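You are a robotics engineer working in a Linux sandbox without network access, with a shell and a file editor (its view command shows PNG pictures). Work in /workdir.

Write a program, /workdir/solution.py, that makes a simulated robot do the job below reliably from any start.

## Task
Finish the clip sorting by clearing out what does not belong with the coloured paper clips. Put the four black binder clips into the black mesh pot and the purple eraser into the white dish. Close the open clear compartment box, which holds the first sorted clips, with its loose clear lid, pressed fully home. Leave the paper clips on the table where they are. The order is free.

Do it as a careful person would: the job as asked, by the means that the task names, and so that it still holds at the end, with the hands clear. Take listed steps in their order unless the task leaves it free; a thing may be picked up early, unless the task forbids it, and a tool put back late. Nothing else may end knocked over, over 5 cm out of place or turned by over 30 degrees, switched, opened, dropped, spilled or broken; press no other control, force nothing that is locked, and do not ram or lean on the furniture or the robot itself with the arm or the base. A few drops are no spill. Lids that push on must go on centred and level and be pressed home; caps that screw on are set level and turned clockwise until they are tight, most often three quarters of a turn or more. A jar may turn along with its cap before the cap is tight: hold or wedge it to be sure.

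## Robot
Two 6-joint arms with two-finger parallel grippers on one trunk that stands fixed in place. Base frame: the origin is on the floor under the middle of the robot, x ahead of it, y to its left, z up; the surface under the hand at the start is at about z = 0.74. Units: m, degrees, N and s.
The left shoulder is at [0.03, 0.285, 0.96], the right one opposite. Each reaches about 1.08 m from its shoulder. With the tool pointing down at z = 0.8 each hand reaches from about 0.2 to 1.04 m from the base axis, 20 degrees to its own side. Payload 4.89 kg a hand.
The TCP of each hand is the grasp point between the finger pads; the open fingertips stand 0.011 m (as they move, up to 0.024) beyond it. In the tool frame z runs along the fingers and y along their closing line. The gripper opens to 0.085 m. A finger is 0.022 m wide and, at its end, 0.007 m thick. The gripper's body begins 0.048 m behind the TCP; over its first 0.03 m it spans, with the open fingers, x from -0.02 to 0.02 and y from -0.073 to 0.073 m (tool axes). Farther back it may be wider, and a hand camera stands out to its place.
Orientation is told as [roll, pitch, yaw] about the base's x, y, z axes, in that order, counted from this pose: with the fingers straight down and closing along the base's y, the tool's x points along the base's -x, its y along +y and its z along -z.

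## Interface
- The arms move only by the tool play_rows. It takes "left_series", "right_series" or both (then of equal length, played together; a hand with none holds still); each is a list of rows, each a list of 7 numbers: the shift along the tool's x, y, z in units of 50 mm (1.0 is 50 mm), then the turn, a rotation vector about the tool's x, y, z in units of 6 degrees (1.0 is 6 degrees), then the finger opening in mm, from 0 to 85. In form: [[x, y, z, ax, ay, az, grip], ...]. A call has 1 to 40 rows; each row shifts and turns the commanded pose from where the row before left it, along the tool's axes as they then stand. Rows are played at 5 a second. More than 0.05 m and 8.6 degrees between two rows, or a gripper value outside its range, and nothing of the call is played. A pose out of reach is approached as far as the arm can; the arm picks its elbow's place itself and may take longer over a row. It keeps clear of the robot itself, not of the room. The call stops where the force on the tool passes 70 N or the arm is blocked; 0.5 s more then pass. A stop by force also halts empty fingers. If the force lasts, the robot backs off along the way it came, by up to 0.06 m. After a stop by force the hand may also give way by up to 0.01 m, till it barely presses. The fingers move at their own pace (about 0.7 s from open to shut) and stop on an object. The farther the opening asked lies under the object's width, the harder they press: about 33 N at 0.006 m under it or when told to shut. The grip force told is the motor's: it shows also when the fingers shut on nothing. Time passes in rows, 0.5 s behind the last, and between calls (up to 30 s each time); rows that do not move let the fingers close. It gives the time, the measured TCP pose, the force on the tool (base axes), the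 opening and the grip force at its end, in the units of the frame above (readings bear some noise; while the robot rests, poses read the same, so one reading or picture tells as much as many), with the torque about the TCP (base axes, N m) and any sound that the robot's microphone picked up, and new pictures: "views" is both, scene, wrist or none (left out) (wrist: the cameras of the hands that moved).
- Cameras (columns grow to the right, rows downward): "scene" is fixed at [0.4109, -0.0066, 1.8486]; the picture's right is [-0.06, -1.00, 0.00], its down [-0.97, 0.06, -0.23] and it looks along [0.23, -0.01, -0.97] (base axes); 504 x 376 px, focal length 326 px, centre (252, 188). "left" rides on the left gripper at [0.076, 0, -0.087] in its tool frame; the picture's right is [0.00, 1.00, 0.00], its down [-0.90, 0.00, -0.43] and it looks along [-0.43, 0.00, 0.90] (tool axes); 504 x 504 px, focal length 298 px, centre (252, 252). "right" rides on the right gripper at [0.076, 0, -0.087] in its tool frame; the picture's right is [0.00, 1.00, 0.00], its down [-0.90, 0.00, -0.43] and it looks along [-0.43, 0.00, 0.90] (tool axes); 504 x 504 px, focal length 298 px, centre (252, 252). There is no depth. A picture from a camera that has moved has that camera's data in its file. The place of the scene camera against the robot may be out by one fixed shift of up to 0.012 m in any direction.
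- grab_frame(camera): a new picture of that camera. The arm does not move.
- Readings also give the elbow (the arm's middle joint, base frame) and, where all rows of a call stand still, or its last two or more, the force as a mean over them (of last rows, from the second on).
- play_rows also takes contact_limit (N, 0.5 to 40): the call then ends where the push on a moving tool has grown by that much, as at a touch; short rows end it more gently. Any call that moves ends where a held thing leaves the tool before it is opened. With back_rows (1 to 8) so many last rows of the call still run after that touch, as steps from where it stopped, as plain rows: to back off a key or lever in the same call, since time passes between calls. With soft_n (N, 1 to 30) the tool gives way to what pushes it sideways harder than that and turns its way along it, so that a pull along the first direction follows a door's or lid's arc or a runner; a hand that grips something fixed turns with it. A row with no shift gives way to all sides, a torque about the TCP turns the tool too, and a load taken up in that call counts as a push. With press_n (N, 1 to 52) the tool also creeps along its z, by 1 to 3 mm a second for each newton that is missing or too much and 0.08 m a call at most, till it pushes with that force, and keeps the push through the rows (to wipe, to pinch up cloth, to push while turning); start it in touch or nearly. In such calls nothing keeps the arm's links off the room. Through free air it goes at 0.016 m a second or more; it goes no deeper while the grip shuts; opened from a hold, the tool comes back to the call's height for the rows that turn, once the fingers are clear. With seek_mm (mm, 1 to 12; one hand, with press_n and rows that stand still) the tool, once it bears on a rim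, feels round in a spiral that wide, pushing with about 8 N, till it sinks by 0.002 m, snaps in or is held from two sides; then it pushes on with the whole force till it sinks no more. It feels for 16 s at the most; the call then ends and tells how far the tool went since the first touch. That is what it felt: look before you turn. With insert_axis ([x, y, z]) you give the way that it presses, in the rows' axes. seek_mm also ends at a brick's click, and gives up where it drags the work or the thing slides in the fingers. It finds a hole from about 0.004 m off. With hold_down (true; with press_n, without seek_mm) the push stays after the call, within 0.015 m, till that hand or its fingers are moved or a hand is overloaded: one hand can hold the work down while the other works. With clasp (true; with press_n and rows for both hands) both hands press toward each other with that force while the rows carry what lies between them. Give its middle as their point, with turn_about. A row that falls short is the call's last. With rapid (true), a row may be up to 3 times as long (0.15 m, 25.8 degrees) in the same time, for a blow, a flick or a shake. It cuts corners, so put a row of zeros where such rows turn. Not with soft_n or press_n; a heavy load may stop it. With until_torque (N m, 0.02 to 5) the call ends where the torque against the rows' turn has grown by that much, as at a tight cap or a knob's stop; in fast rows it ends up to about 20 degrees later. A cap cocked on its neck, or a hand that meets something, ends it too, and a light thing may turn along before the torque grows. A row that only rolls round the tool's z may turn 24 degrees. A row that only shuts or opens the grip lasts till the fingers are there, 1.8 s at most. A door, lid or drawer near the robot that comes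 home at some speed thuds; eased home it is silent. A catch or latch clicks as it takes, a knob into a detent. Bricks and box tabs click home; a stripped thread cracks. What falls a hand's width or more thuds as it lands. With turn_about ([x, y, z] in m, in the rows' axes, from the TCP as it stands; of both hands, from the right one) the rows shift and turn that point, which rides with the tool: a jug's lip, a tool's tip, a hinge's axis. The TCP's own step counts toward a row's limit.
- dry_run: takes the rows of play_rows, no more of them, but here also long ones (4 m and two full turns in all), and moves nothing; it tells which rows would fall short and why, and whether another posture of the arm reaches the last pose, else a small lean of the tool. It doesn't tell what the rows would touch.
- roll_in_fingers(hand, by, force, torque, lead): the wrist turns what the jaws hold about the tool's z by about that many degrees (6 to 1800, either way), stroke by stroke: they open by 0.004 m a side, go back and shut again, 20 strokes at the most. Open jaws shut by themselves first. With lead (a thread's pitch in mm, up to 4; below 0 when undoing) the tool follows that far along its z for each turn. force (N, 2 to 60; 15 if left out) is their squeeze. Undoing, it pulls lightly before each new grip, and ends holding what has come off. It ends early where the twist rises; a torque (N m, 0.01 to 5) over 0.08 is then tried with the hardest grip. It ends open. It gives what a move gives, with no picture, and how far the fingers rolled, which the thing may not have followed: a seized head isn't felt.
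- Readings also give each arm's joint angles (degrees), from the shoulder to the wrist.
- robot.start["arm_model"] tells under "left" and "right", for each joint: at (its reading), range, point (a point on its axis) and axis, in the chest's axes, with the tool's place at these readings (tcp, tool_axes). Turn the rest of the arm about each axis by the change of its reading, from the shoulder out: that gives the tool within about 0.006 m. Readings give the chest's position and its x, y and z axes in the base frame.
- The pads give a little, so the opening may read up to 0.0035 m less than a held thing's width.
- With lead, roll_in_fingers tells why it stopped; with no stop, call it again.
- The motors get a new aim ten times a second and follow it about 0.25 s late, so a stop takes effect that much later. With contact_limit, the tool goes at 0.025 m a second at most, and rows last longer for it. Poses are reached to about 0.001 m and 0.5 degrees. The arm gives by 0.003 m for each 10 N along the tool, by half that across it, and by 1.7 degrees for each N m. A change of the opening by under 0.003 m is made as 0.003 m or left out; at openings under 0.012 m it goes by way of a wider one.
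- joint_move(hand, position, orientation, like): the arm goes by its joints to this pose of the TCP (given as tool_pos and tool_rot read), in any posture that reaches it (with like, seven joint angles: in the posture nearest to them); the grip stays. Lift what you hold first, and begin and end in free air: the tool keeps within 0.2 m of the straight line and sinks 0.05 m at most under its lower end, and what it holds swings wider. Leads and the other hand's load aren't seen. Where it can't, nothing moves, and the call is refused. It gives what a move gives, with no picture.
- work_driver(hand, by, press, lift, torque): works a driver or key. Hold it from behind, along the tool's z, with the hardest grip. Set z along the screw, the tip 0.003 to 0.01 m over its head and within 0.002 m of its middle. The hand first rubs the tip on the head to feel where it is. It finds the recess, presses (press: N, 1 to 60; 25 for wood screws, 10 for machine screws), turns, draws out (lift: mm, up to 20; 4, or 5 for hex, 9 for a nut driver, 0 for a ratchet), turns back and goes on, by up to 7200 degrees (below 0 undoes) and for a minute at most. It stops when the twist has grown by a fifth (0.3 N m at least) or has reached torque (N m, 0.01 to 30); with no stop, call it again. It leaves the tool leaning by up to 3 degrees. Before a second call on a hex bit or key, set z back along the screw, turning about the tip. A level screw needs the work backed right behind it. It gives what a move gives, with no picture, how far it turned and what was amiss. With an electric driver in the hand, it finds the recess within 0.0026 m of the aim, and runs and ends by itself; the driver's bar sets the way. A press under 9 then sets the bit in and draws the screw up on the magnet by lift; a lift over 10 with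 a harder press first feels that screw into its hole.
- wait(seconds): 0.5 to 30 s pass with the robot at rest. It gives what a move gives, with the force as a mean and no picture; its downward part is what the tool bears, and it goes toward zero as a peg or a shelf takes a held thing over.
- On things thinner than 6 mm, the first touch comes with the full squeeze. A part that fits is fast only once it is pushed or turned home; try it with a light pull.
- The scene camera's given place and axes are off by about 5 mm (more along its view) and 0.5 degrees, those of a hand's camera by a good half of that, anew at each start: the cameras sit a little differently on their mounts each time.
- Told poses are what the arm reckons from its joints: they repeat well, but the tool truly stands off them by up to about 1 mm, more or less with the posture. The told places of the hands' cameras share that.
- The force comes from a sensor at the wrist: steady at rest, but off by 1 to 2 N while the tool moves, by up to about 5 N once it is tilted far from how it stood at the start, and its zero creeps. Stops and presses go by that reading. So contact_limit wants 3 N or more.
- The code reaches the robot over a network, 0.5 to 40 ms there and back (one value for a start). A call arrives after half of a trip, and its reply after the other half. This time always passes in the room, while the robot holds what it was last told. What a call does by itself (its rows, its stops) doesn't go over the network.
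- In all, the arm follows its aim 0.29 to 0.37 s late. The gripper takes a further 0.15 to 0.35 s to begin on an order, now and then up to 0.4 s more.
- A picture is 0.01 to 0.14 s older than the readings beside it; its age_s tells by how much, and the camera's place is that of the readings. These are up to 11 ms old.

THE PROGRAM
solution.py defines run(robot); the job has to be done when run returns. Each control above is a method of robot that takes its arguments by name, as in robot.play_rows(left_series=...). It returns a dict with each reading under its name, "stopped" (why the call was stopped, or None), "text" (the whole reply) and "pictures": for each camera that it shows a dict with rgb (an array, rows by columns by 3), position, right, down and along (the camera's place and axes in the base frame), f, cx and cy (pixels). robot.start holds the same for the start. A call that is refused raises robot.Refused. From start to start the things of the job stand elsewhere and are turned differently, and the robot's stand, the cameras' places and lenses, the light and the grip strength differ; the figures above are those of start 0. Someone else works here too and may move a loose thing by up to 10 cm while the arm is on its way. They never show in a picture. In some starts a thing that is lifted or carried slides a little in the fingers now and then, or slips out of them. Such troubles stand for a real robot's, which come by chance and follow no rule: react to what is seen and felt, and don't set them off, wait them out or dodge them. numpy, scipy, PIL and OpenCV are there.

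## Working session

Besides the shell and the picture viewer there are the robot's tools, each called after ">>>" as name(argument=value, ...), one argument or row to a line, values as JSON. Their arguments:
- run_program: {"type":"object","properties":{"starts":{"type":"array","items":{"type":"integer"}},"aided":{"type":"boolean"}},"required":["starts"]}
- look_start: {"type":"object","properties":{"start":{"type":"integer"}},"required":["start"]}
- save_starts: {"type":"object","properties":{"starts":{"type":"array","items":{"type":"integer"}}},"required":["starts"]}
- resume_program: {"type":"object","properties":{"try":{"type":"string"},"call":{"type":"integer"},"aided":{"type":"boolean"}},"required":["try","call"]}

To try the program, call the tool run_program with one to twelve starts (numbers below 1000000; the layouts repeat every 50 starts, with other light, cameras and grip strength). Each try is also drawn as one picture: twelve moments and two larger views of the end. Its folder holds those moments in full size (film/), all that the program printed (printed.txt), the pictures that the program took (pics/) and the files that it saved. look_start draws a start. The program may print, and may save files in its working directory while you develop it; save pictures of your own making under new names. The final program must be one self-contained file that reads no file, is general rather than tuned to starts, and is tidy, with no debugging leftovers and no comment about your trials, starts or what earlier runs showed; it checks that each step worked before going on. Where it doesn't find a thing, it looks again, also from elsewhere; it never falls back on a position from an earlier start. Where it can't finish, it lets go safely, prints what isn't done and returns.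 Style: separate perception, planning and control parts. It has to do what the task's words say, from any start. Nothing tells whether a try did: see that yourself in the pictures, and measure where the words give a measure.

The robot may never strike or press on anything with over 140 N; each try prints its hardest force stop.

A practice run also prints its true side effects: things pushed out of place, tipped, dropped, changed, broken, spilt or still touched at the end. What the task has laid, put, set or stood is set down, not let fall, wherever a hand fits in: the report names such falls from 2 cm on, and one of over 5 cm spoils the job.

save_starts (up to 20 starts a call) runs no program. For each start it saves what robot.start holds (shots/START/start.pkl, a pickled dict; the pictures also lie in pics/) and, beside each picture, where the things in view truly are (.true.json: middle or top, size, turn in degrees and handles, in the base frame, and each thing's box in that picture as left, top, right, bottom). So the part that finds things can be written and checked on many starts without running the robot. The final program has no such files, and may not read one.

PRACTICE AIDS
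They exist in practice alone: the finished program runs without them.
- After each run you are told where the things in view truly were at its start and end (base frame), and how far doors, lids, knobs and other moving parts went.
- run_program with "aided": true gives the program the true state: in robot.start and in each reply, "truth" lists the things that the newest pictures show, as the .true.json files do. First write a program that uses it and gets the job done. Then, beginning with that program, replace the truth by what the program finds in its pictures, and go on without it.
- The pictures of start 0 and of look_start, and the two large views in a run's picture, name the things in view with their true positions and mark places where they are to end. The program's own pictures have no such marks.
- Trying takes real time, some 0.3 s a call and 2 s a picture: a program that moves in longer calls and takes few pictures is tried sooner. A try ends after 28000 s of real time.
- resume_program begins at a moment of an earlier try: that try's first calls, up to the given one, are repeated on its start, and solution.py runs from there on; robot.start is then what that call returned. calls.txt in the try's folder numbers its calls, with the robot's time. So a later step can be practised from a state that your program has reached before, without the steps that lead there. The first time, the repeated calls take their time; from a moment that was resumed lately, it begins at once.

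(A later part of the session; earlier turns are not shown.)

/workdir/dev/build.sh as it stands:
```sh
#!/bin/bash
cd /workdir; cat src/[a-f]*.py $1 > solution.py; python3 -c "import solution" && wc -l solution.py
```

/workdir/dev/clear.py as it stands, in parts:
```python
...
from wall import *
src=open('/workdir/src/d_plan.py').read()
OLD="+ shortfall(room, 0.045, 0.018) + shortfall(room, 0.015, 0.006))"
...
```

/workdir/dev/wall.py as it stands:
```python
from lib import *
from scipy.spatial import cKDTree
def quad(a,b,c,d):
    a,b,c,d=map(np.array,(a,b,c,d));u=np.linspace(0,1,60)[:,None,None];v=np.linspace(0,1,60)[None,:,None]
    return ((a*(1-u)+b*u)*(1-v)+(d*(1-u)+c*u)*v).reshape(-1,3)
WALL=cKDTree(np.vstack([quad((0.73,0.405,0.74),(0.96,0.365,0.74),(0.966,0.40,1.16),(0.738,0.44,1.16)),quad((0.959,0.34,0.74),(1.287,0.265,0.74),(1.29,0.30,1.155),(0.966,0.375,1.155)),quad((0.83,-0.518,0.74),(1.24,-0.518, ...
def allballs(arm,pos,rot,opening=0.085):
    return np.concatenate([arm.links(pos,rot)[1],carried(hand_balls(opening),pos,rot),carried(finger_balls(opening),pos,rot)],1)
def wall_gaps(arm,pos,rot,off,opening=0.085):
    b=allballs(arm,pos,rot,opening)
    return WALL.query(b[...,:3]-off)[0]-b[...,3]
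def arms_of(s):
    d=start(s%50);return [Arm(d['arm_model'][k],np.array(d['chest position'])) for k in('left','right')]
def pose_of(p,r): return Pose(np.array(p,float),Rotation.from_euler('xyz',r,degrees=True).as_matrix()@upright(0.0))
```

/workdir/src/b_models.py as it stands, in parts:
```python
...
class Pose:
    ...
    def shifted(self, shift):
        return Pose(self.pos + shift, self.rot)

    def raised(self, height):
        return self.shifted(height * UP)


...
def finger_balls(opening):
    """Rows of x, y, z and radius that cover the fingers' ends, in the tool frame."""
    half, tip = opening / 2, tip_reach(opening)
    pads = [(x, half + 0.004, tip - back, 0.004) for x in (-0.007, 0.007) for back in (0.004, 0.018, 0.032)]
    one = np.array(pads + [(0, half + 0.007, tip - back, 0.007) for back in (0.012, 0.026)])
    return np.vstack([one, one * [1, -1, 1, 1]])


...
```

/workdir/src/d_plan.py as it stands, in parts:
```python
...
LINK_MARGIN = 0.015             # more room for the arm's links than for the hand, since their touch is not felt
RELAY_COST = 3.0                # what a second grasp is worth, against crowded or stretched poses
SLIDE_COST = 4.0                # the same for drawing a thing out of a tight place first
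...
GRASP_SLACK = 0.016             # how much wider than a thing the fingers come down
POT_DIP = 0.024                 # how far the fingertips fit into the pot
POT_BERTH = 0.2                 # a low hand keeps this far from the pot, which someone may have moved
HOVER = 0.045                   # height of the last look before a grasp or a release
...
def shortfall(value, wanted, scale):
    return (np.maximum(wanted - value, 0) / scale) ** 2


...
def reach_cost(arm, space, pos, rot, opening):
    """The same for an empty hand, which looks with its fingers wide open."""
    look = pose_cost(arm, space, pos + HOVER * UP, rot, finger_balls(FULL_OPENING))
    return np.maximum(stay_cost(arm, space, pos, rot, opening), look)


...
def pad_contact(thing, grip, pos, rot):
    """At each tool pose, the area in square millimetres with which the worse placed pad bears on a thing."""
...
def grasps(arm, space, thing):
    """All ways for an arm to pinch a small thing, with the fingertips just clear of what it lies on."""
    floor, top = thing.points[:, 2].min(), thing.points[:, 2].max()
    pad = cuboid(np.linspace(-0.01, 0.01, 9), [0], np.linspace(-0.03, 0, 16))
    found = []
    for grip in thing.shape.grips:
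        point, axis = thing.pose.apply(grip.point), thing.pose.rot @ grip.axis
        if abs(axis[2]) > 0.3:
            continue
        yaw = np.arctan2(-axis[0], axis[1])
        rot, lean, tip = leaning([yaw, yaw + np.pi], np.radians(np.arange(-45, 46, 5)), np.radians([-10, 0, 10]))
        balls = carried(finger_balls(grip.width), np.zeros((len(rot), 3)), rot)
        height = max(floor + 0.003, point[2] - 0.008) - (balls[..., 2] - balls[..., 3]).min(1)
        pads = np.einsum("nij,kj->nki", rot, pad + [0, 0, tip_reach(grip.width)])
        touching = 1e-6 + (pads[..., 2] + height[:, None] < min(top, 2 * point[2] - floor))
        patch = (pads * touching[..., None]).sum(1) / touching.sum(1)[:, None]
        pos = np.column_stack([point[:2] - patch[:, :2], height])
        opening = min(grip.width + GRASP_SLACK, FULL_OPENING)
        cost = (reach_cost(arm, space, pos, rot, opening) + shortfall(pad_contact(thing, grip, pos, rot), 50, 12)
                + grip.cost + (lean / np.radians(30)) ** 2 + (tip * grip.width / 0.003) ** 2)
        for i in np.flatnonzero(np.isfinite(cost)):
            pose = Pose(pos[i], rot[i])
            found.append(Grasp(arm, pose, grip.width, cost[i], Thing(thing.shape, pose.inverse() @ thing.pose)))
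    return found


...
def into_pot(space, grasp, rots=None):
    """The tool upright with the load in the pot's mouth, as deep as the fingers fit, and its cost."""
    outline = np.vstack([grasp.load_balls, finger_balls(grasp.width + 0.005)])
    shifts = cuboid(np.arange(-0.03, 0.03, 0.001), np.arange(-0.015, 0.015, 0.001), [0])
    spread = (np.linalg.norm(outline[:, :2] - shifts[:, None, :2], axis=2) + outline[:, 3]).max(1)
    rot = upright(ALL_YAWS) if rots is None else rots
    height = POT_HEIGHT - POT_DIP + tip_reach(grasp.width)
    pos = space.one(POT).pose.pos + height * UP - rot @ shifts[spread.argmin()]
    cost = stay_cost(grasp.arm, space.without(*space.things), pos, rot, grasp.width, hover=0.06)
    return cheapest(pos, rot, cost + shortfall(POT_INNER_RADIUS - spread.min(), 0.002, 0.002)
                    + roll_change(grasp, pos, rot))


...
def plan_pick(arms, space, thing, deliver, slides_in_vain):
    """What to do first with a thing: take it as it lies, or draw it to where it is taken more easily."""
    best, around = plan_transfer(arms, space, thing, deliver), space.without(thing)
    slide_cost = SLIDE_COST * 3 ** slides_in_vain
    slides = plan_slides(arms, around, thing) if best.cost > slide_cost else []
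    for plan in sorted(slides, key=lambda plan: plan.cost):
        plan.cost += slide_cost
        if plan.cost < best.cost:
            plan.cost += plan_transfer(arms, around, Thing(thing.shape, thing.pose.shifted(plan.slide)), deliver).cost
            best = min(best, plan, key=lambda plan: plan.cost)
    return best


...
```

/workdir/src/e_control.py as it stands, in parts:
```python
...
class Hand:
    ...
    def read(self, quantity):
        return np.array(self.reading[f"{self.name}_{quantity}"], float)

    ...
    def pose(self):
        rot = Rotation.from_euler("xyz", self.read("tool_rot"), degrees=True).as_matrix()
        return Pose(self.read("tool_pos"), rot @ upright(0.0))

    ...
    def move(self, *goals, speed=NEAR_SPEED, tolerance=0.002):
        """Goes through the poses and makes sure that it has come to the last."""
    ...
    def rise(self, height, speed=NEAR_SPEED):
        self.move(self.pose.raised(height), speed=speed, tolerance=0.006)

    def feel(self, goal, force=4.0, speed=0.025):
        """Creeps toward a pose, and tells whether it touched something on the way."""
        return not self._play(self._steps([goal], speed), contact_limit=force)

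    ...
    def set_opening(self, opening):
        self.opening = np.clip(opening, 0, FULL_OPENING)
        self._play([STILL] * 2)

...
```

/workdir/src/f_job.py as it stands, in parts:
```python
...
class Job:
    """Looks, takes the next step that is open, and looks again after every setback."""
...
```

```bash
cd /workdir; python3 - <<'E'
def sub(f,a,b):
    s=open(f).read(); assert s.count(a)==1,(f,a,s.count(a)); open(f,'w').write(s.replace(a,b))
sub('src/d_plan.py','''    outline = np.vstack([grasp.load_balls, finger_balls(grasp.width + 0.005)])
''','''    outline = np.vstack([grasp.load_balls + [0, 0, 0, LOAD_MARGIN], finger_balls(grasp.width + 0.005)])
''')
sub('src/d_plan.py','''RELAY_COST = 3.0 ''','''LOAD_MARGIN = 0.004             # how far off a held thing may be from where it is seen
RELAY_COST = 3.0 ''')
E
sed -n 95,112p runs/056_start378/log.txt | cut -c1-260; python3 dev/summ.py 056 | cut -c1-200 | head -70; cat dev/endcheck.py
```

```text
find_again box 0.94 [0.4442, 0.0953, 0.74] [89.5, 0.0, 0.0] moved [ 3.9 -4.9  0. ] 0.1s
  #61 t145.0 l rows3  [0.4475, 0.0919, 0.7905] [5.5, -3.6, 89.3] w0.0589 F[0.5, 0.1, -0.2] M[-0.03, 0.07, 0.0]  
  #62 t148.8 l rows22 {'contact_limit': 3} [0.4479, 0.0916, 0.7814] [5.4, -3.5, 89.3] w0.0589 F[0.0, 0.6, 1.6] M[-0.09, -0.03, 0.02] stopped in row 16 (left hand): the force on the tool changed by as much as was asked; the  
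  #63 t151.5 l rows10  [0.4438, 0.0957, 0.7824] [5.5, -3.6, 89.3] w0.0589 F[0.6, 1.2, -0.1] M[-0.18, 0.08, 0.02]  
  #64 t156.2 l rows20 {'contact_limit': 4.0} [0.4392, 0.0997, 0.7782] [0.3, -0.4, 89.6] w0.0589 F[0.0, 0.2, 0.7] M[-0.05, -0.08, 0.0]  
  #65 t157.5 l rows7 {'contact_limit': 3} [0.4392, 0.0996, 0.7782] [0.3, -0.4, 89.6] w0.0589 F[0.0, -0.1, 0.5] M[-0.01, -0.04, 0.0] stopped in row 4 (left hand): the force on the tool changed by as much as was asked; the c 
  #66 t159.4 l rows6 {'press_n': 23} [0.4399, 0.0992, 0.7763] [0.0, -0.2, 89.5] w0.0589 F[-0.7, 1.7, 22.6] M[-0.12, 0.1, 0.0]  ['heard: snap']
  #67 t161.7 l rows2  [0.4398, 0.0992, 0.7767] [-0.1, -0.1, 89.6] w0.0749 F[1.0, 0.0, -1.0] M[-0.01, 0.14, 0.0]  
  #68 t163.5 l rows6  [0.439, 0.1, 0.8131] [-0.1, -0.1, 89.6] w0.0749 F[0.0, 0.8, -0.8] M[-0.12, 0.02, -0.01]  
  #69 t164.6 l rows2  [0.4403, 0.0996, 0.821] [-0.1, -0.1, 89.6] w0.0749 F[0.5, 0.7, -0.9] M[-0.12, 0.07, -0.01]  
plan_pick binder clip 0.94 [0.7345, -0.0236, 0.7469] [7.3, 8.0, 0.0] -> side 1.0 w0.032 c0.0/0.0 axis[ 0.  0. -1.] relay None slide None 0.0s
plan_path [[0.54, 0.06, 0.89], [0.68, 0.02, 0.89], [0.78, -0.02, 0.93]] 0.2s
  #70 t173.5 l rows40  [0.6394, 0.0291, 0.8889] [-0.1, 0.2, -102.5] w0.0846 F[-0.1, 0.6, -1.3] M[-0.1, -0.01, 0.0]  
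  #71 t178.8 l rows22  [0.7766, -0.0186, 0.9271] [-0.3, 0.0, -173.0] w0.0846 F[0.4, 0.9, 0.4] M[-0.14, 0.07, 0.01]  
  #72 pic left
find_again pot 0.86 [0.6624, -0.1058, 0.74] [0.0, 0.0, 0.0] moved [2.7 0.7 0. ] 0.0s
  #73 t183.7 l rows21 {'contact_limit': 4.0} [0.7373, -0.0232, 0.8718] [-0.3, 0.0, -173.0] w0.0846 F[0.4, 0.6, -0.2] M[-0.09, 0.07, 0.02]  
  #74 pic left
305 p88 d99 b93 e97 l91 c95 c94 c92 c92 | lid  | lastclip [(0.91, 0.05, 0.6)] | close p51 N10 l92 b93 c83 e96 d98 none1 | hand 0.39 | tries 1 press 1 | slid 5.0 | wall 0.081
342 p87 d99 b85 e98 l94 c94 c92 c92 c79 | lid  | lastclip [] | close l93 b89 c82 p66 e97 d96 none0 | hand 0.41 | tries 1 press 1 | slid 2.8
352 p90 d99 b88 e98 l94 c97 c94 c93 c93 | lid  | lastclip [] | close l94 b95 c91 p78 e93 d76 none0 | hand 0.48 | tries 1 press 1 | slid 1.7 | wall 0.066
355 p88 d00 b94 e97 l91 c96 c95 c95 c94 | lid  | lastclip [(0.93, 0.0, 0.67)] | close p56 N10 l94 b95 c86 e97 d98 none1 | hand 0.42 | tries 1 press 1 | slid 1.8 | wall 0.081
370 p90 d00 b94 e98 l91 c96 c95 c94 c93 | lid  | lastclip [(0.93, 0.0, 0.65)] | close l93 b95 c88 p63 e97 d88 none0 | hand 0.45 | tries 1 press 1 | slid 1.9 | wall 0.083
import sys, glob, json, numpy as np, cv2
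sys.path.insert(0,'/workdir')
import solution as S
from PIL import Image
def views_of(run):
    out=[]
    for j in sorted(glob.glob(run+'/pics/*.json')):
        d=json.load(open(j))
        if 'scene' in j: continue
        d['rgb']=np.array(Image.open(j[:-4]+'png').convert('RGB'))
        ax=np.column_stack([d['right'],d['down'],d['along']])
        camrot=S.Rotation.from_matrix(ax).as_matrix()
        local=S.Rotation.from_matrix(np.array([[0,1,0],[-0.9012,0,-0.4335],[-0.4335,0,0.9012]]).T).as_matrix()
        rot=camrot@local.T
        tool=S.Pose(np.array(d['position'])-rot@[0.076,0,-0.087],rot)
        out.append((j,S.View(d,tool,0.085)))
    return out
rows=[]
for spec in sys.argv[1:]:
    run,x,y=spec.split(':'); xy=np.array([float(x),float(y)])
    vs=views_of('runs/'+run)[-16:]
    last=[]
    for side in ('left','right'):
        v=[v for j,v in vs if side in j.split('/')[-1]]
        e=S.mount_error(v[2:]); last+=[w.corrected(e) for w in v]
    box=S.BOX.lying(xy,np.pi/2)
    near=S.showing(last,S.BOX,box,6)
    # height of the lid's outline by all near views
    best=None
    for z0 in (0.015,0.017,0.019,0.021,0.024):
        f=S.refine(S.LID,box.raised(z0),near,np.diag([.001,.001,.001,.02,.02,.02]),0.002,400)
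        if best is None or f.score>best.score: best=f
    tilt=np.degrees(np.arccos(best.pose.rot[2,2]))
    print(run,'lid underside z-table %.4f tilt %.1f off %.4f score %.2f'%(best.pose.pos[2]-S.TABLE,tilt,np.linalg.norm(best.xy-xy),best.score),flush=True)
    tiles=[]
    for v in near[:2]:
        c=v.camera.project(box.pos+[0,0,.012]); r=0.065*v.camera.scale(box.pos)
        M=np.array([[125/r,0,125-c[0]*125/r],[0,125/r,125-c[1]*125/r]])
        tiles.append(cv2.warpAffine(v.rgb,M,(250,250),flags=cv2.INTER_CUBIC))
    t=np.vstack(tiles+[np.zeros((250,250,3),np.uint8)]*(2-len(tiles))).copy(); cv2.putText(t,run[-2:],(4,16),0,.55,(255,255,0),2)
    rows.append(t)
while len(rows)%5: rows.append(np.zeros_like(rows[0]))
Image.fromarray(np.vstack([np.hstack(rows[i:i+5]) for i in range(0,len(rows),5)])).save('dev/endcheck.png')Traceback (most recent call last):
  File "/workdir/dev/summ.py", line 9, in <module>
    last=re.findall(r"search binder clip (\[.*\]) \d\d\.\ds",txt)[-1];out.append('lastclip '+str([(*a,b) for a,b in ast.literal_eval(last)][:1]))
         ~~~~~~~~~~~~~~~~~~~~~~~~~~~~~~~~~~~~~~~~~~~~~~~~~~~~~~~~^^^^
IndexError: list index out of range
```

```bash
cd /workdir; cat > dev/x_vain.py <<'E'

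def _dc2(s,hand,thing,plan):
    s.drawn.append(copy(thing))
    hand.set_opening(0.0)
    hand.move(plan.grasp.pose.raised(0.015))
    hand.feel(hand.aim.shifted(plan.slide), force=15)
    thing.pose = thing.pose.shifted(plan.slide)
    hand.rise(HOVER)
Job.draw_clear=_dc2
E
cat dev/trace.py dev/x_vain.py > /tmp/x.py; dev/build.sh /tmp/x.py
```

```text
1825 solution.py
```

>>> run_program(
  starts=[342,395,305,376],
)

```text
start 342: the program ran to its end; ended at 463 s after 192 calls; force stops 0; side effects: none; picture: runs/057_start342/film.png
truly, at the start (base frame, m): compartment box middle [0.54, 0.153, 0.75], turned -90.0 degrees; binder clip middle [0.951, -0.066, 0.748], turned -52.0 degrees; pen pot middle [0.541, -0.214, 0.789], turned 105.0 degrees; binder clip middle [0.822, 0.053, 0.748], turned -17.0 degrees; binder clip middle [0.895, 0.301, 0.748], turned 51.0 degrees; binder clip middle [0.637, 0.094, 0.748], turned 60.0 degrees; eraser middle [0.883, 0.207, 0.746], turned 83.0 degrees; weighing dish middle [1.067, -0.162, 0.752], turned 166.0 degrees; paper clip middle [0.527, 0.18, 0.743], turned -90.0 degrees; paper clip middle [0.553, 0.18, 0.743], turned -90.0 degrees; paper clip middle [0.527, 0.119, 0.743], turned -90.0 degrees; paper clip middle [0.553, 0.119, 0.743], turned -90.0 degrees; box lid middle [0.59, -0.01, 0.743], turned -90.0 degrees
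truly, at the end (base frame, m): compartment box middle [0.545, 0.148, 0.75], turned -90.0 degrees; binder clip middle [0.545, -0.205, 0.762], turned -83.0 degrees; pen pot middle [0.541, -0.219, 0.789], turned 101.0 degrees; binder clip middle [0.535, -0.218, 0.757], turned -69.0 degrees; binder clip middle [0.541, -0.214, 0.775], turned 47.0 degrees; binder clip middle [0.544, -0.223, 0.752], turned 29.0 degrees; eraser middle [1.067, -0.16, 0.761], turned 11.0 degrees; weighing dish middle [1.067, -0.162, 0.752], turned 166.0 degrees
truly, parts that move: power key slides from 0 (shut) to 2 (open) mm: -0 at the start, -0 to -0 on the way, -0 at the end; tare key slides from 0 (shut) to 2 (open) mm: -0 at the start, -0 to -0 on the way, -0 at the end; blue-edged board turns from 4 (shut) to -50 (open) degrees: 0 at the start, 0 to 0 on the way, 0 at the end
The job is done.

start 395: the program ran to its end; ended at 1356 s after 511 calls; force stops 0; side effects: none; picture: runs/057_start395/film.png
truly, at the start (base frame, m): compartment box middle [0.54, 0.053, 0.75], turned -90.0 degrees; binder clip middle [0.905, -0.153, 0.748], turned 102.0 degrees; pen pot middle [0.624, -0.218, 0.789], turned 129.0 degrees; binder clip middle [0.815, -0.121, 0.748], turned -100.0 degrees; binder clip middle [0.88, 0.175, 0.748], turned 129.0 degrees; binder clip middle [0.748, -0.03, 0.748], turned 169.0 degrees; eraser middle [1.06, 0.108, 0.746], turned 57.0 degrees; weighing dish middle [0.925, -0.297, 0.752], turned 87.0 degrees; paper clip middle [0.553, 0.08, 0.743], turned -90.0 degrees; paper clip middle [0.527, 0.08, 0.743], turned -90.0 degrees; box lid middle [0.59, -0.11, 0.743], turned -90.0 degrees; power key middle [0.768, -0.295, 0.757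], slid to -0.0 (shut 0.0, open 0.002); paper clip middle [0.553, 0.019, 0.743], turned -90.0 degrees; tare key middle [0.768, -0.375, 0.757], slid to -0.0 (shut 0.0, open 0.002); paper clip middle [0.527, 0.019, 0.743], turned -90.0 degrees; counting scale middle [0.81, -0.335, 0.751], turned -90.0 degrees
truly, at the end (base frame, m): compartment box middle [0.545, 0.047, 0.75], turned -90.0 degrees; binder clip middle [0.676, -0.282, 0.765], turned 87.0 degrees; pen pot middle [0.68, -0.271, 0.789], turned 128.0 degrees; binder clip middle [0.682, -0.274, 0.752], turned -116.0 degrees; binder clip middle [0.671, -0.274, 0.776], turned 115.0 degrees; binder clip middle [0.687, -0.272, 0.758], turned 143.0 degrees; eraser middle [1.074, 0.124, 0.746], turned 58.0 degrees; weighing dish middle [0.925, -0.297, 0.752], turned 87.0 degrees
truly, parts that move: power key slides from 0 (shut) to 2 (open) mm: -0 at the start, -0 to -0 on the way, -0 at the end; tare key slides from 0 (shut) to 2 (open) mm: -0 at the start, -0 to -0 on the way, -0 at the end; blue-edged board turns from 4 (shut) to -50 (open) degrees: 0 at the start, 0 to 1.5 on the way, 1.5 at the end; wide cable flap turns from 0 (shut) to 100 (open) degrees: -0 at the start, -0 to -0 on the way, -0 at the end
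Looking again, since the eraser does not stay where it can be taken.
Looking again, since the fingers missed the eraser.
Looking again, since the fingers missed the eraser.
Looking again, since the fingers missed the eraser.
Looking again, since the fingers missed the eraser.
Looking again, since the eraser does not stay where it can be taken.
Not done: the eraser is not in the dish.

start 305: the program ran to its end; ended at 565 s after 233 calls; force stops 0; side effects: none; picture: runs/057_start305/film.png
truly, at the start (base frame, m): compartment box middle [0.49, 0.053, 0.75], turned -90.0 degrees; binder clip middle [0.907, -0.124, 0.748], turned -42.0 degrees; pen pot middle [0.494, -0.271, 0.789], turned 116.0 degrees; binder clip middle [0.806, -0.081, 0.748], turned 123.0 degrees; binder clip middle [0.85, 0.18, 0.748], turned -149.0 degrees; binder clip middle [0.613, -0.03, 0.748], turned 21.0 degrees; eraser middle [0.724, -0.094, 0.746], turned -2.0 degrees; weighing dish middle [1.042, -0.246, 0.752], turned 127.0 degrees; tare key middle [0.718, -0.375, 0.757], slid to -0.0 (shut 0.0, open 0.002); power key middle [0.718, -0.295, 0.757], slid to -0.0 (shut 0.0, open 0.002); counting scale middle [0.76, -0.335, 0.751], turned -90.0 degrees; pick-up magnet middle [0.75, -0.56, 0.77], turned -90.0 degrees; paper clip middle [0.503, 0.08, 0.743], turned -90.0 degrees; paper clip middle [0.477, 0.081, 0.743], turned -90.0 degrees; box lid middle [0.54, -0.11, 0.743], turned -90.0 degrees; paper clip middle [0.503, 0.019, 0.743], turned -90.0 degrees
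truly, at the end (base frame, m): compartment box middle [0.494, 0.047, 0.75], turned -90.0 degrees; binder clip middle [0.507, -0.276, 0.77], turned -63.0 degrees; pen pot middle [0.498, -0.274, 0.789], turned 114.0 degrees; binder clip middle [0.5, -0.269, 0.76], turned 98.0 degrees; binder clip middle [0.5, -0.267, 0.778], turned 172.0 degrees; binder clip middle [0.493, -0.265, 0.752], turned -30.0 degrees; eraser middle [1.043, -0.246, 0.761], turned -8.0 degrees; weighing dish middle [1.042, -0.246, 0.752], turned 127.0 degrees
truly, parts that move: tare key slides from 0 (shut) to 2 (open) mm: -0 at the start, -0 to -0 on the way, -0 at the end; power key slides from 0 (shut) to 2 (open) mm: -0 at the start, -0 to -0 on the way, -0 at the end; blue-edged board turns from 4 (shut) to -50 (open) degrees: 0 at the start, 0 to 0 on the way, 0 at the end; wide cable flap turns from 0 (shut) to 100 (open) degrees: -0 at the start, -0 to -0 on the way, -0 at the end; narrow cable flap turns from 0 (shut) to 100 (open) degrees: -0 at the start, -0 to -0 on the way, -0 at the end
Looking again, since the fingers missed the binder clip.
The job is done.

start 376: the program ran to its end; ended at 1201 s after 460 calls; force stops 0; side effects: none; picture: runs/057_start376/film.png
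truly, at the start (base frame, m): compartment box middle [0.49, 0.053, 0.75], turned -90.0 degrees; binder clip middle [0.833, -0.118, 0.748], turned 23.0 degrees; pen pot middle [0.604, -0.379, 0.789], turned -176.0 degrees; binder clip middle [0.765, -0.048, 0.748], turned 58.0 degrees; binder clip middle [0.809, 0.17, 0.748], turned -92.0 degrees; binder clip middle [0.61, -0.033, 0.748], turned -130.0 degrees; eraser middle [1.012, 0.095, 0.746], turned -55.0 degrees; weighing dish middle [0.949, -0.289, 0.752], turned 39.0 degrees; paper clip middle [0.503, 0.081, 0.743], turned -90.0 degrees; paper clip middle [0.477, 0.081, 0.743], turned -90.0 degrees; paper clip middle [0.503, 0.019, 0.743], turned -90.0 degrees; paper clip middle [0.477, 0.019, 0.743], turned -90.0 degrees; box lid middle [0.54, -0.11, 0.743], turned -90.0 degrees
truly, at the end (base frame, m): compartment box middle [0.495, 0.048, 0.75], turned -90.0 degrees; binder clip middle [0.595, -0.374, 0.752], turned -19.0 degrees; pen pot middle [0.601, -0.379, 0.789], turned -175.0 degrees; binder clip middle [0.608, -0.381, 0.766], turned 68.0 degrees; binder clip middle [0.599, -0.373, 0.776], turned -148.0 degrees; binder clip middle [0.596, -0.375, 0.763], turned 179.0 degrees; eraser middle [0.951, -0.291, 0.763], turned -23.0 degrees; weighing dish middle [0.951, -0.291, 0.752], turned 38.0 degrees
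truly, parts that move: blue-edged board turns from 4 (shut) to -50 (open) degrees: 0 at the start, 0 to 1.3 on the way, 1.3 at the end; power key slides from 0 (shut) to 2 (open) mm: -0 at the start, -0 to -0 on the way, -0 at the end; tare key slides from 0 (shut) to 2 (open) mm: -0 at the start, -0 to -0 on the way, -0 at the end; wide cable flap turns from 0 (shut) to 100 (open) degrees: -0 at the start, -0 to -0 on the way, -0 at the end; narrow cable flap turns from 0 (shut) to 100 (open) degrees: -0 at the start, -0 to -0 on the way, -0 at the end
Looking again, since the fingers missed the eraser.
Looking again, since the fingers missed the eraser.
Looking again, since the fingers missed the eraser.
Looking again, since the eraser does not stay where it can be taken.
Looking again, since the fingers missed the eraser.
The job is done.
```

```bash
cd /workdir; for r in 395 376 305; do echo $r; grep -E "plan_pick eraser|SETBACK|plan_pick binder.*slide \[" runs/057_start$r/log.txt | sed -E 's/^plan_pick ([a-z ]+) [0-9.]+ (\[[^]]*\]) (\[[^]]*\])/\1 \2/' | cut -c1-190; done; grep -B12 -m1 "SETBACK the fingers" runs/057_start376/log.txt | cut -c1-200;  grep -B12 -m1 "SETBACK the fingers" runs/057_start305/log.txt | cut -c1-200
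```

```text
395
eraser [1.0607, 0.1083, 0.746] -> side 1.0 w0.0 c3.6/15.2 axis[ 0.73  0.14 -0.66] relay None slide [-0.05553473  0.0426133   0.        ] 1.0s
eraser [1.0033, 0.1508, 0.746] -> side 1.0 w0.0 c1.2/7.1 axis[ 0.51  0.29 -0.81] relay None slide [-0.06467157 -0.02678784  0.        ] 1.5s
eraser [1.0602, 0.1092, 0.746] -> side 1.0 w0.0 c3.7/23.5 axis[ 0.73  0.14 -0.66] relay None slide [-0.05553473  0.0426133   0.        ] 1.5s
eraser [1.0034, 0.151, 0.746] -> side 1.0 w0.0 c1.2/7.1 axis[ 0.51  0.29 -0.81] relay None slide [-0.06467157 -0.02678784  0.        ] 1.5s
eraser [1.0596, 0.1076, 0.746] -> side 1.0 w0.0 c3.4/47.0 axis[ 0.73  0.14 -0.66] relay None slide [-0.05553473  0.0426133   0.        ] 1.1s
eraser [1.0035, 0.1509, 0.746] -> side 1.0 w0.0 c1.2/7.1 axis[ 0.51  0.29 -0.81] relay None slide [-0.06467157 -0.02678784  0.        ] 1.5s
eraser [1.0599, 0.1074, 0.746] -> side 1.0 w0.0 c3.4/119.0 axis[ 0.73  0.14 -0.66] relay None slide [-0.05553473  0.0426133   0.        ] 1.1s
SETBACK the eraser does not stay where it can be taken
eraser [1.0606, 0.1084, 0.746] -> side 1.0 w0.062 c184.0/187.4 axis[ 0.55 -0.21 -0.81] relay [0.84 0.02] slide None 0.4s
SETBACK the fingers missed the eraser
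eraser [1.0648, 0.1128, 0.746] -> side 1.0 w0.062 c216.6/220.0 axis[ 0.61 -0.25 -0.75] relay [0.84 0.02] slide None 0.4s
SETBACK the fingers missed the eraser
eraser [1.0682, 0.1166, 0.746] -> side 1.0 w0.062 c181.6/185.0 axis[ 0.61 -0.24 -0.75] relay [0.84 0.02] slide None 0.4s
SETBACK the fingers missed the eraser
eraser [1.0719, 0.1207, 0.746] -> side 1.0 w0.062 c201.2/204.5 axis[ 0.61 -0.24 -0.75] relay [0.84 0.02] slide None 0.3s
SETBACK the fingers missed the eraser
eraser [1.0759, 0.1248, 0.746] -> side 1.0 w0.0 c6.5/72.3 axis[ 0.75  0.05 -0.66] relay None slide [-7.00000000e-02  8.57252759e-18  0.00000000e+00] 1.3s
eraser [1.0029, 0.1243, 0.746] -> side 1.0 w0.0 c0.8/6.5 axis[ 0.57  0.15 -0.81] relay None slide [-7.00000000e-02  8.57252759e-18  0.00000000e+00] 2.1s
eraser [1.0741, 0.1246, 0.746] -> side 1.0 w0.0 c6.0/26.0 axis[ 0.75  0.05 -0.66] relay None slide [-0.06761481  0.01811733  0.        ] 1.5s
eraser [1.0054, 0.1427, 0.746] -> side 1.0 w0.0 c0.8/6.7 axis[ 0.51  0.29 -0.81] relay None slide [-0.06467157 -0.02678784  0.        ] 2.2s
eraser [1.0745, 0.1244, 0.746] -> side 1.0 w0.0 c6.1/50.5 axis[ 0.75  0.05 -0.66] relay None slide [-0.06761481  0.01811733  0.        ] 1.4s
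eraser [1.0055, 0.1427, 0.746] -> side 1.0 w0.0 c0.8/6.7 axis[ 0.51  0.29 -0.81] relay None slide [-0.06467157 -0.02678784  0.        ] 2.0s
eraser [1.0749, 0.1246, 0.746] -> side 1.0 w0.0 c6.2/122.6 axis[ 0.75  0.05 -0.66] relay None slide [-0.06761481  0.01811733  0.        ] 1.4s
SETBACK the eraser does not stay where it can be taken
376
eraser [1.0121, 0.0955, 0.746] -> side 1.0 w0.0 c1.0/8.3 axis[ 0.57  0.15 -0.81] relay None slide [-0.06062178  0.035       0.        ] 0.8s
eraser [0.9506, 0.1302, 0.746] -> side -1.0 w0.062 c3.1/3.2 axis[ 0.52  0.38 -0.77] relay None slide None 0.2s
eraser [1.0126, 0.0926, 0.746] -> side 1.0 w0.0 c0.9/16.1 axis[ 0.57  0.15 -0.81] relay None slide [-0.06062178  0.035       0.        ] 0.9s
eraser [0.9507, 0.1301, 0.746] -> side -1.0 w0.062 c3.1/3.2 axis[ 0.52  0.38 -0.77] relay None slide None 0.2s
eraser [1.0125, 0.0927, 0.746] -> side 1.0 w0.062 c33.1/36.2 axis[ 0.49  0.17 -0.85] relay [0.8  0.08] slide None 0.6s
SETBACK the fingers missed the eraser
eraser [1.0189, 0.0878, 0.746] -> side 1.0 w0.062 c33.9/37.1 axis[ 0.55  0.22 -0.81] relay [0.8  0.06] slide None 0.7s
SETBACK the fingers missed the eraser
eraser [1.0238, 0.0826, 0.746] -> side 1.0 w0.062 c34.2/37.4 axis[ 0.61  0.23 -0.75] relay [0.8  0.06] slide None 0.7s
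SETBACK the fingers missed the eraser
eraser [1.0269, 0.0778, 0.746] -> side 1.0 w0.0 c2.9/12.0 axis[ 0.68  0.18 -0.71] relay None slide [-0.05553473  0.0426133   0.        ] 1.1s
eraser [0.9708, 0.1208, 0.746] -> side 1.0 w0.062 c2.0/5.1 axis[ 0.35  0.23 -0.91] relay [0.8  0.08] slide None 0.9s
eraser [1.0263, 0.077, 0.746] -> side 1.0 w0.0 c2.9/18.8 axis[ 0.68  0.18 -0.71] relay None slide [-0.05553473  0.0426133   0.        ] 0.8s
eraser [0.9706, 0.1209, 0.746] -> side 1.0 w0.062 c2.0/5.1 axis[ 0.35  0.23 -0.91] relay [0.8  0.08] slide None 0.9s
eraser [1.0262, 0.0784, 0.746] -> side 1.0 w0.0 c2.7/43.5 axis[ 0.68  0.18 -0.71] relay None slide [-0.05553473  0.0426133   0.        ] 0.8s
eraser [0.9708, 0.1208, 0.746] -> side -1.0 w0.062 c4.7/4.8 axis[ 0.54  0.35 -0.77] relay None slide None 0.5s
eraser [1.0265, 0.0749, 0.746] -> side 1.0 w0.0 c3.2/115.5 axis[ 0.68  0.18 -0.71] relay None slide [-0.05553473  0.0426133   0.        ] 0.8s
SETBACK the eraser does not stay where it can be taken
eraser [1.0267, 0.0772, 0.746] -> side 1.0 w0.062 c35.2/38.4 axis[ 0.66  0.27 -0.7 ] relay [0.8  0.08] slide None 0.5s
SETBACK the fingers missed the eraser
eraser [1.0314, 0.0723, 0.746] -> side 1.0 w0.022 c137.2/140.4 axis[ 0.35 -0.28 -0.89] relay [0.8  0.06] slide None 0.4s
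eraser [0.8008, 0.0578, 0.746] -> side -1.0 w0.022 c0.1/0.1 axis[ 0.17  0.   -0.98] relay None slide None 0.2s
305
binder clip [0.8424, 0.1932, 0.7469] -> side -1.0 w0.0 c0.5/5.3 axis[ 0.39  0.23 -0.89] relay None slide [-0.06467157 -0.02678784  0.        ] 0.8s
SETBACK the fingers missed the binder clip
eraser [0.7245, -0.0948, 0.746] -> side -1.0 w0.022 c0.4/0.7 axis[ 0.34 -0.02 -0.94] relay None slide None 0.5s
find_again eraser 0.95 [1.0125, 0.0927, 0.746] [-54.6, 0.0, 0.0] moved [ 61.8 -37.4   0. ] 0.6s
plan_pick eraser 0.96 [1.0125, 0.0927, 0.746] [-54.6, 0.0, 0.0] -> side 1.0 w0.062 c33.1/36.2 axis[ 0.49  0.17 -0.85] relay [0.8  0.08] slide None 0.6s
plan_path [[0.34, -0.42, 1.2]] 0.2s
  #152 t382.2 r rows37  [0.3405, -0.4208, 1.2005] [-0.1, 0.0, 0.1] w0.0847 F[-0.3, 0.3, -0.6] M[-0.04, -0.04, 0.0]  
plan_path [[0.64, 0.19, 0.81], [0.72, 0.15, 0.81], [1.01, 0.09, 0.81]] 0.2s
  #153 t391.1 l rows40  [0.8069, 0.1317, 0.8121] [-10.4, -30.0, 39.2] w0.0853 F[-0.6, 2.4, -0.6] M[-0.26, -0.11, -0.22]  
  #154 t393.2 l rows7  [1.009, 0.0942, 0.8122] [-11.1, -29.4, 40.9] w0.0853 F[-0.5, 2.5, -1.2] M[-0.28, -0.11, -0.2]  
  #155 pic left
find_again eraser 0.98 [1.0114, 0.0951, 0.746] [-53.8, 0.0, 0.0] moved [-1.   2.4  0. ] 0.1s
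  #156 t394.6 l rows3  [1.0081, 0.0967, 0.7937] [-11.2, -29.4, 41.4] w0.0783 F[-0.4, 2.1, -0.3] M[-0.23, -0.06, -0.18]  
  #157 t397.9 l rows13 {'contact_limit': 4.0} [1.0076, 0.0969, 0.7674] [-11.2, -29.4, 41.4] w0.0783 F[-0.3, 2.0, -0.6] M[-0.21, -0.06, -0.19]  
  #158 t399.6 l rows2  [1.0084, 0.0963, 0.7692] [-11.7, -29.6, 41.7] w0.0539 F[-1.2, 2.7, 1.5] M[-0.32, -0.19, -0.24] stopped in row 2 (left hand): the held thing left the tool; the commanded pose is 
SETBACK the fingers missed the eraser
  #122 t292.5 l rows32  [0.7817, 0.1596, 0.8125] [0.0, 24.8, -58.1] w0.0851 F[-1.0, -0.2, 0.7] M[0.01, -0.18, -0.07]  
  #123 pic left
search binder clip [([0.84, 0.19], 0.63)] 0.9s
find_again binder clip 0.63 [0.8423, 0.1933, 0.7469] [-59.8, 8.0, 0.0] moved [65.2 26.6  0. ] 1.0s
plan_pick binder clip 0.95 [0.8423, 0.1933, 0.7469] [-59.8, 8.0, 0.0] -> side 1.0 w0.032 c10.5/10.8 axis[-0.12  0.51 -0.85] relay None slide None 0.1s
plan_path [[0.78, 0.16, 0.81], [0.84, 0.18, 0.81], [0.84, 0.18, 0.82]] 0.2s
  #124 t302.2 l rows39  [0.8438, 0.1842, 0.8157] [-11.6, -29.5, 126.1] w0.0851 F[0.2, -0.8, 0.3] M[0.11, -0.04, -0.02]  
  #125 pic left
find_again binder clip 0.84 [0.8423, 0.1938, 0.7469] [-58.9, 8.0, -0.0] moved [0.  0.6 0. ] 0.1s
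  #126 t303.6 l rows3  [0.8438, 0.1853, 0.7967] [-11.6, -29.5, 126.6] w0.0483 F[0.2, -0.4, 0.8] M[0.01, -0.03, 0.01]  
  #127 t306.9 l rows13 {'contact_limit': 4.0} [0.8439, 0.1849, 0.7705] [-11.6, -29.5, 126.6] w0.0483 F[-0.1, -0.6, 0.9] M[0.04, -0.08, -0.03]  
  #128 t308.2 l rows2  [0.8437, 0.1847, 0.7721] [-11.8, -29.5, 127.2] w0.0224 F[-0.3, -0.5, 2.9] M[0.12, -0.04, 0.01] stopped in row 2 (left hand): the held thing left the tool; the commanded pose is 
SETBACK the fingers missed the binder clip
```

```bash
cd /workdir; python3 - <<'E'
def sub(f,a,b):
    s=open(f).read(); assert s.count(a)==1,(f,a,s.count(a)); open(f,'w').write(s.replace(a,b))
sub('src/d_plan.py','''        cost = (reach_cost(arm, space, pos, rot, opening) + shortfall(pad_contact(thing, grip, pos, rot), 50, 12)
                + grip.cost + (lean / np.radians(30)) ** 2 + (tip * grip.width / 0.003) ** 2)
        for i in np.flatnonzero(np.isfinite(cost)):
''','''        contact = pad_contact(thing, grip, pos, rot)
        cost = (reach_cost(arm, space, pos, rot, opening) + grip.cost + shortfall(contact, 2 * LEAST_CONTACT, 15)
                + (lean / np.radians(30)) ** 2 + (tip * grip.width / 0.003) ** 2)
        for i in np.flatnonzero(np.isfinite(cost) & (contact > LEAST_CONTACT)):
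''')
sub('src/d_plan.py','''POT_DIP = 0.024 ''','''LEAST_CONTACT = 30              # square millimetres of each pad that have to bear on a thing
POT_DIP = 0.024 ''')
sub('src/d_plan.py','''SLIDE_COST * 3 ** slides_in_vain''','''SLIDE_COST * 3 ** min(slides_in_vain, 3)''')
E
cd dev; time timeout 570 python3 clear.py now > /tmp/clear_v3b.txt 2>&1; diff /tmp/clear_v3.txt /tmp/clear_v3b.txt; tail -1 /tmp/clear_v3b.txt
```

```text
6c6
< 028_start151 43 R0 | L0 | R0 | L0 | R0
---
> 028_start151 43 L0 | L0 | R0 | L0 | R0
11c11
< 029_start153 70 L0 | R0 | L0 | L1 | L2
---
> 029_start153 70 R0 | R0 | L0 | L1 | L2
19c19
< 029_start162 84 L0 | L0 | L0 | L2 | R0
---
> 029_start162 62 L0 | L0 | L0 | R2 | R0
21c21
< 031_start156 67 L0 | L0 | L0 | L1 | R1
---
> 031_start156 82 L0 | L0 | L0 | R1 | R1
26c26
< 031_start168 93 R0 | L0 | R0 | R1 | R1
---
> 031_start168 93 L0 | L0 | R0 | R1 | R1
28c28
< 031_start200 65 R0 | L0 | L0 | L1 | L9>R0
---
> 031_start200 69 R0 | L0 | L0 | L1 | L10~L5>R0
31c31
< 035_start203 70 L0 | R0 | L0 | L1 | L2
---
> 035_start203 70 R0 | R0 | L0 | L1 | L2
38c38
< 035_start218 93 R0 | L0 | R0 | R1 | R1
---
> 035_start218 93 L0 | L0 | R0 | R1 | R1
46c46
< 036_start35 89 R0 | R0 | R0 | R0 | R1
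---
> 036_start35 113 R0 | R0 | R0 | R0 | R1
53c53
< 037_start42 67 R0 | R0 | R0 | L11~L4 | L5>R1
---
> 037_start42 67 R0 | L0 | R0 | L11~L4 | L5>R1
56c56
< 037_start45 45 R0 | R0 | R0 | L1 | L16~L7~R2
---
> 037_start45 45 R0 | R0 | R0 | L1 | L17~L7~R2
58,59c58,59
< 037_start47 82 R0 | R0 | R0 | L0 | R2
< 037_start48 44 L0 | L0 | R0 | L4 | R1
---
> 037_start47 82 L0 | R0 | R0 | L0 | R2
> 037_start48 44 L0 | L0 | R0 | L4~L0 | R1
61c61
< SUM gaps [43. 43. 44. 45. 46. 50. 54. 55. 55. 60. 61. 61.] relays,slides,fails [11. 10.  0.]
---
> SUM gaps [43. 43. 44. 45. 46. 50. 54. 55. 55. 60. 61. 61.] relays,slides,fails [11. 12.  0.]
SUM gaps [43. 43. 44. 45. 46. 50. 54. 55. 55. 60. 61. 61.] relays,slides,fails [11. 12.  0.]
real	6m14.879s
user	6m13.120s
sys	0m0.518s
```

```bash
cd /workdir; dev/build.sh; cp solution.py dev/final_v3.py; diff dev/final_v2.py solution.py; awk 'length>120' solution.py; python3 -m pyflakes solution.py 2>&1 | head
```

```text
1766 solution.py
17a18
> from scipy.spatial import ConvexHull
127a129
>     body: ConvexHull = None     # the part that the fingers pinch
128a131
>     downhill: tuple = (0, 0, 0)     # the way in which its top slopes down, if it does
162c165,166
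<     uniform=True)
---
>     body=ConvexHull(CLIP_BODY), uniform=True, downhill=(1, 0, 0))
> ERASER_BODY = cuboid([-0.031, 0.031], [-0.011, 0.011], [-0.006, 0.006])
164c168
<     "eraser", cuboid([-0.031, 0.031], [-0.011, 0.011], [-0.006, 0.006]),
---
>     "eraser", ERASER_BODY,
172c176,177
<            Grip((0, 0, 0), (1, 0, 0), 0.062, cost=1.0)])
---
>            Grip((0, 0, 0), (1, 0, 0), 0.062, cost=1.0)],
>     body=ConvexHull(ERASER_BODY))
769a775
> LOAD_MARGIN = 0.004             # how far off a held thing may be from where it is seen
773a780
> LEAST_CONTACT = 30              # square millimetres of each pad that have to bear on a thing
945a953,962
> def pad_contact(thing, grip, pos, rot):
>     """At each tool pose, the area in square millimetres with which the worse placed pad bears on a thing."""
>     faces, areas = thing.shape.body.equations, []
>     for side in (-grip.width / 2, grip.width / 2):
>         pad = cuboid(np.arange(-10, 11) / 1000, [side], tip_reach(grip.width) - np.arange(0.5, 20) / 1000)
>         points = thing.pose.inverse().apply(np.einsum("nij,kj->nki", rot, pad) + pos[:, None])
>         areas.append(((points * np.equal(grip.axis, 0)) @ faces[:, :3].T < -faces[:, 3]).all(2).sum(1))
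>     return np.minimum(*areas)
> 
> 
964c981,982
<         cost = (reach_cost(arm, space, pos, rot, opening) + grip.cost
---
>         contact = pad_contact(thing, grip, pos, rot)
>         cost = (reach_cost(arm, space, pos, rot, opening) + grip.cost + shortfall(contact, 2 * LEAST_CONTACT, 15)
966c984
<         for i in np.flatnonzero(np.isfinite(cost)):
---
>         for i in np.flatnonzero(np.isfinite(cost) & (contact > LEAST_CONTACT)):
979c997
<     outline = np.vstack([grasp.load_balls, finger_balls(grasp.width + 0.005)])
---
>     outline = np.vstack([grasp.load_balls + [0, 0, 0, LOAD_MARGIN], finger_balls(grasp.width + 0.005)])
1100c1118,1121
<     """The shift to each of six sides that best draws a thing onto bare table, and how crowded it is there."""
---
>     """The shift to each of six sides that best draws a thing onto bare table, and its cost.
> 
>     Fingertips that go down a sloping top slip off and leave the thing behind.
>     """
1107,1108c1128,1130
<     crowding = (shortfall(np.min(gaps, axis=0), np.minimum(gaps[0], 0.01), 0.001) + shortfall(gaps[-1], 0.06, 0.03)
<                 + shortfall(bare, np.minimum(0.06 * shares, 0.03), 0.004).max(0))
---
>     cost = (shortfall(np.min(gaps, axis=0), np.minimum(gaps[0], 0.01), 0.001) + shortfall(gaps[-1], 0.06, 0.03)
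>             + shortfall(bare, np.minimum(0.06 * shares, 0.03), 0.004).max(0))
>     cost[shifts @ thing.pose.rot @ thing.shape.downhill > 0] = np.inf
1110,1111c1132,1133
<     best = [side[np.argmin(crowding[side] + 0.01 * abs(side - side.mean()))] for side in sides]
<     return list(zip(shifts[best], crowding[best]))
---
>     best = [side[np.argmin(cost[side] + 0.01 * abs(side - side.mean()))] for side in sides]
>     return list(zip(shifts[best], cost[best]))
1115,1116c1137,1141
<     """Ways to draw a thing over the table, with the tips of the shut fingers on top of it."""
<     rot, lean, tip = leaning(ALL_YAWS[::2], np.radians(np.arange(-45, 46, 9)), np.radians([-20, 0, 20]))
---
>     """Ways to draw a low thing over the table. The shut fingers lean, so that one edge bears on its middle."""
>     if thing.points[:, 2].max() > TABLE + 0.025:
>         return []
>     leans = np.outer([-1, 1], np.radians([18, 27, 36, 45])).ravel()
>     rot, lean, tip = leaning(ALL_YAWS[::2], leans, np.radians([-20, 0, 20]))
1129c1154
<             plans.append(Plan(grasp, cost + SLIDE_COST, slide=shift))
---
>             plans.append(Plan(grasp, cost, slide=shift))
1133c1158
< def plan_pick(arms, space, thing, deliver):
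---
> def plan_pick(arms, space, thing, deliver, slides_in_vain):
1136c1161,1162
<     slides = plan_slides(arms, around, thing) if best.cost > SLIDE_COST else []
---
>     slide_cost = SLIDE_COST * 3 ** min(slides_in_vain, 3)
>     slides = plan_slides(arms, around, thing) if best.cost > slide_cost else []
1137a1164
>         plan.cost += slide_cost
1360a1388
>         self.drawn = []                 # things as they lay before each slide
1498c1526,1527
<             plan = plan_pick([hand.arm for hand in self.hands], self.space, thing, deliver)
---
>             slides_in_vain = sum(thing.distance(earlier) < 0.02 for earlier in self.drawn)
>             plan = plan_pick([hand.arm for hand in self.hands], self.space, thing, deliver, slides_in_vain)
1517a1547
>         self.drawn.append(copy(thing))
python3.13: No module named pyflakes
```

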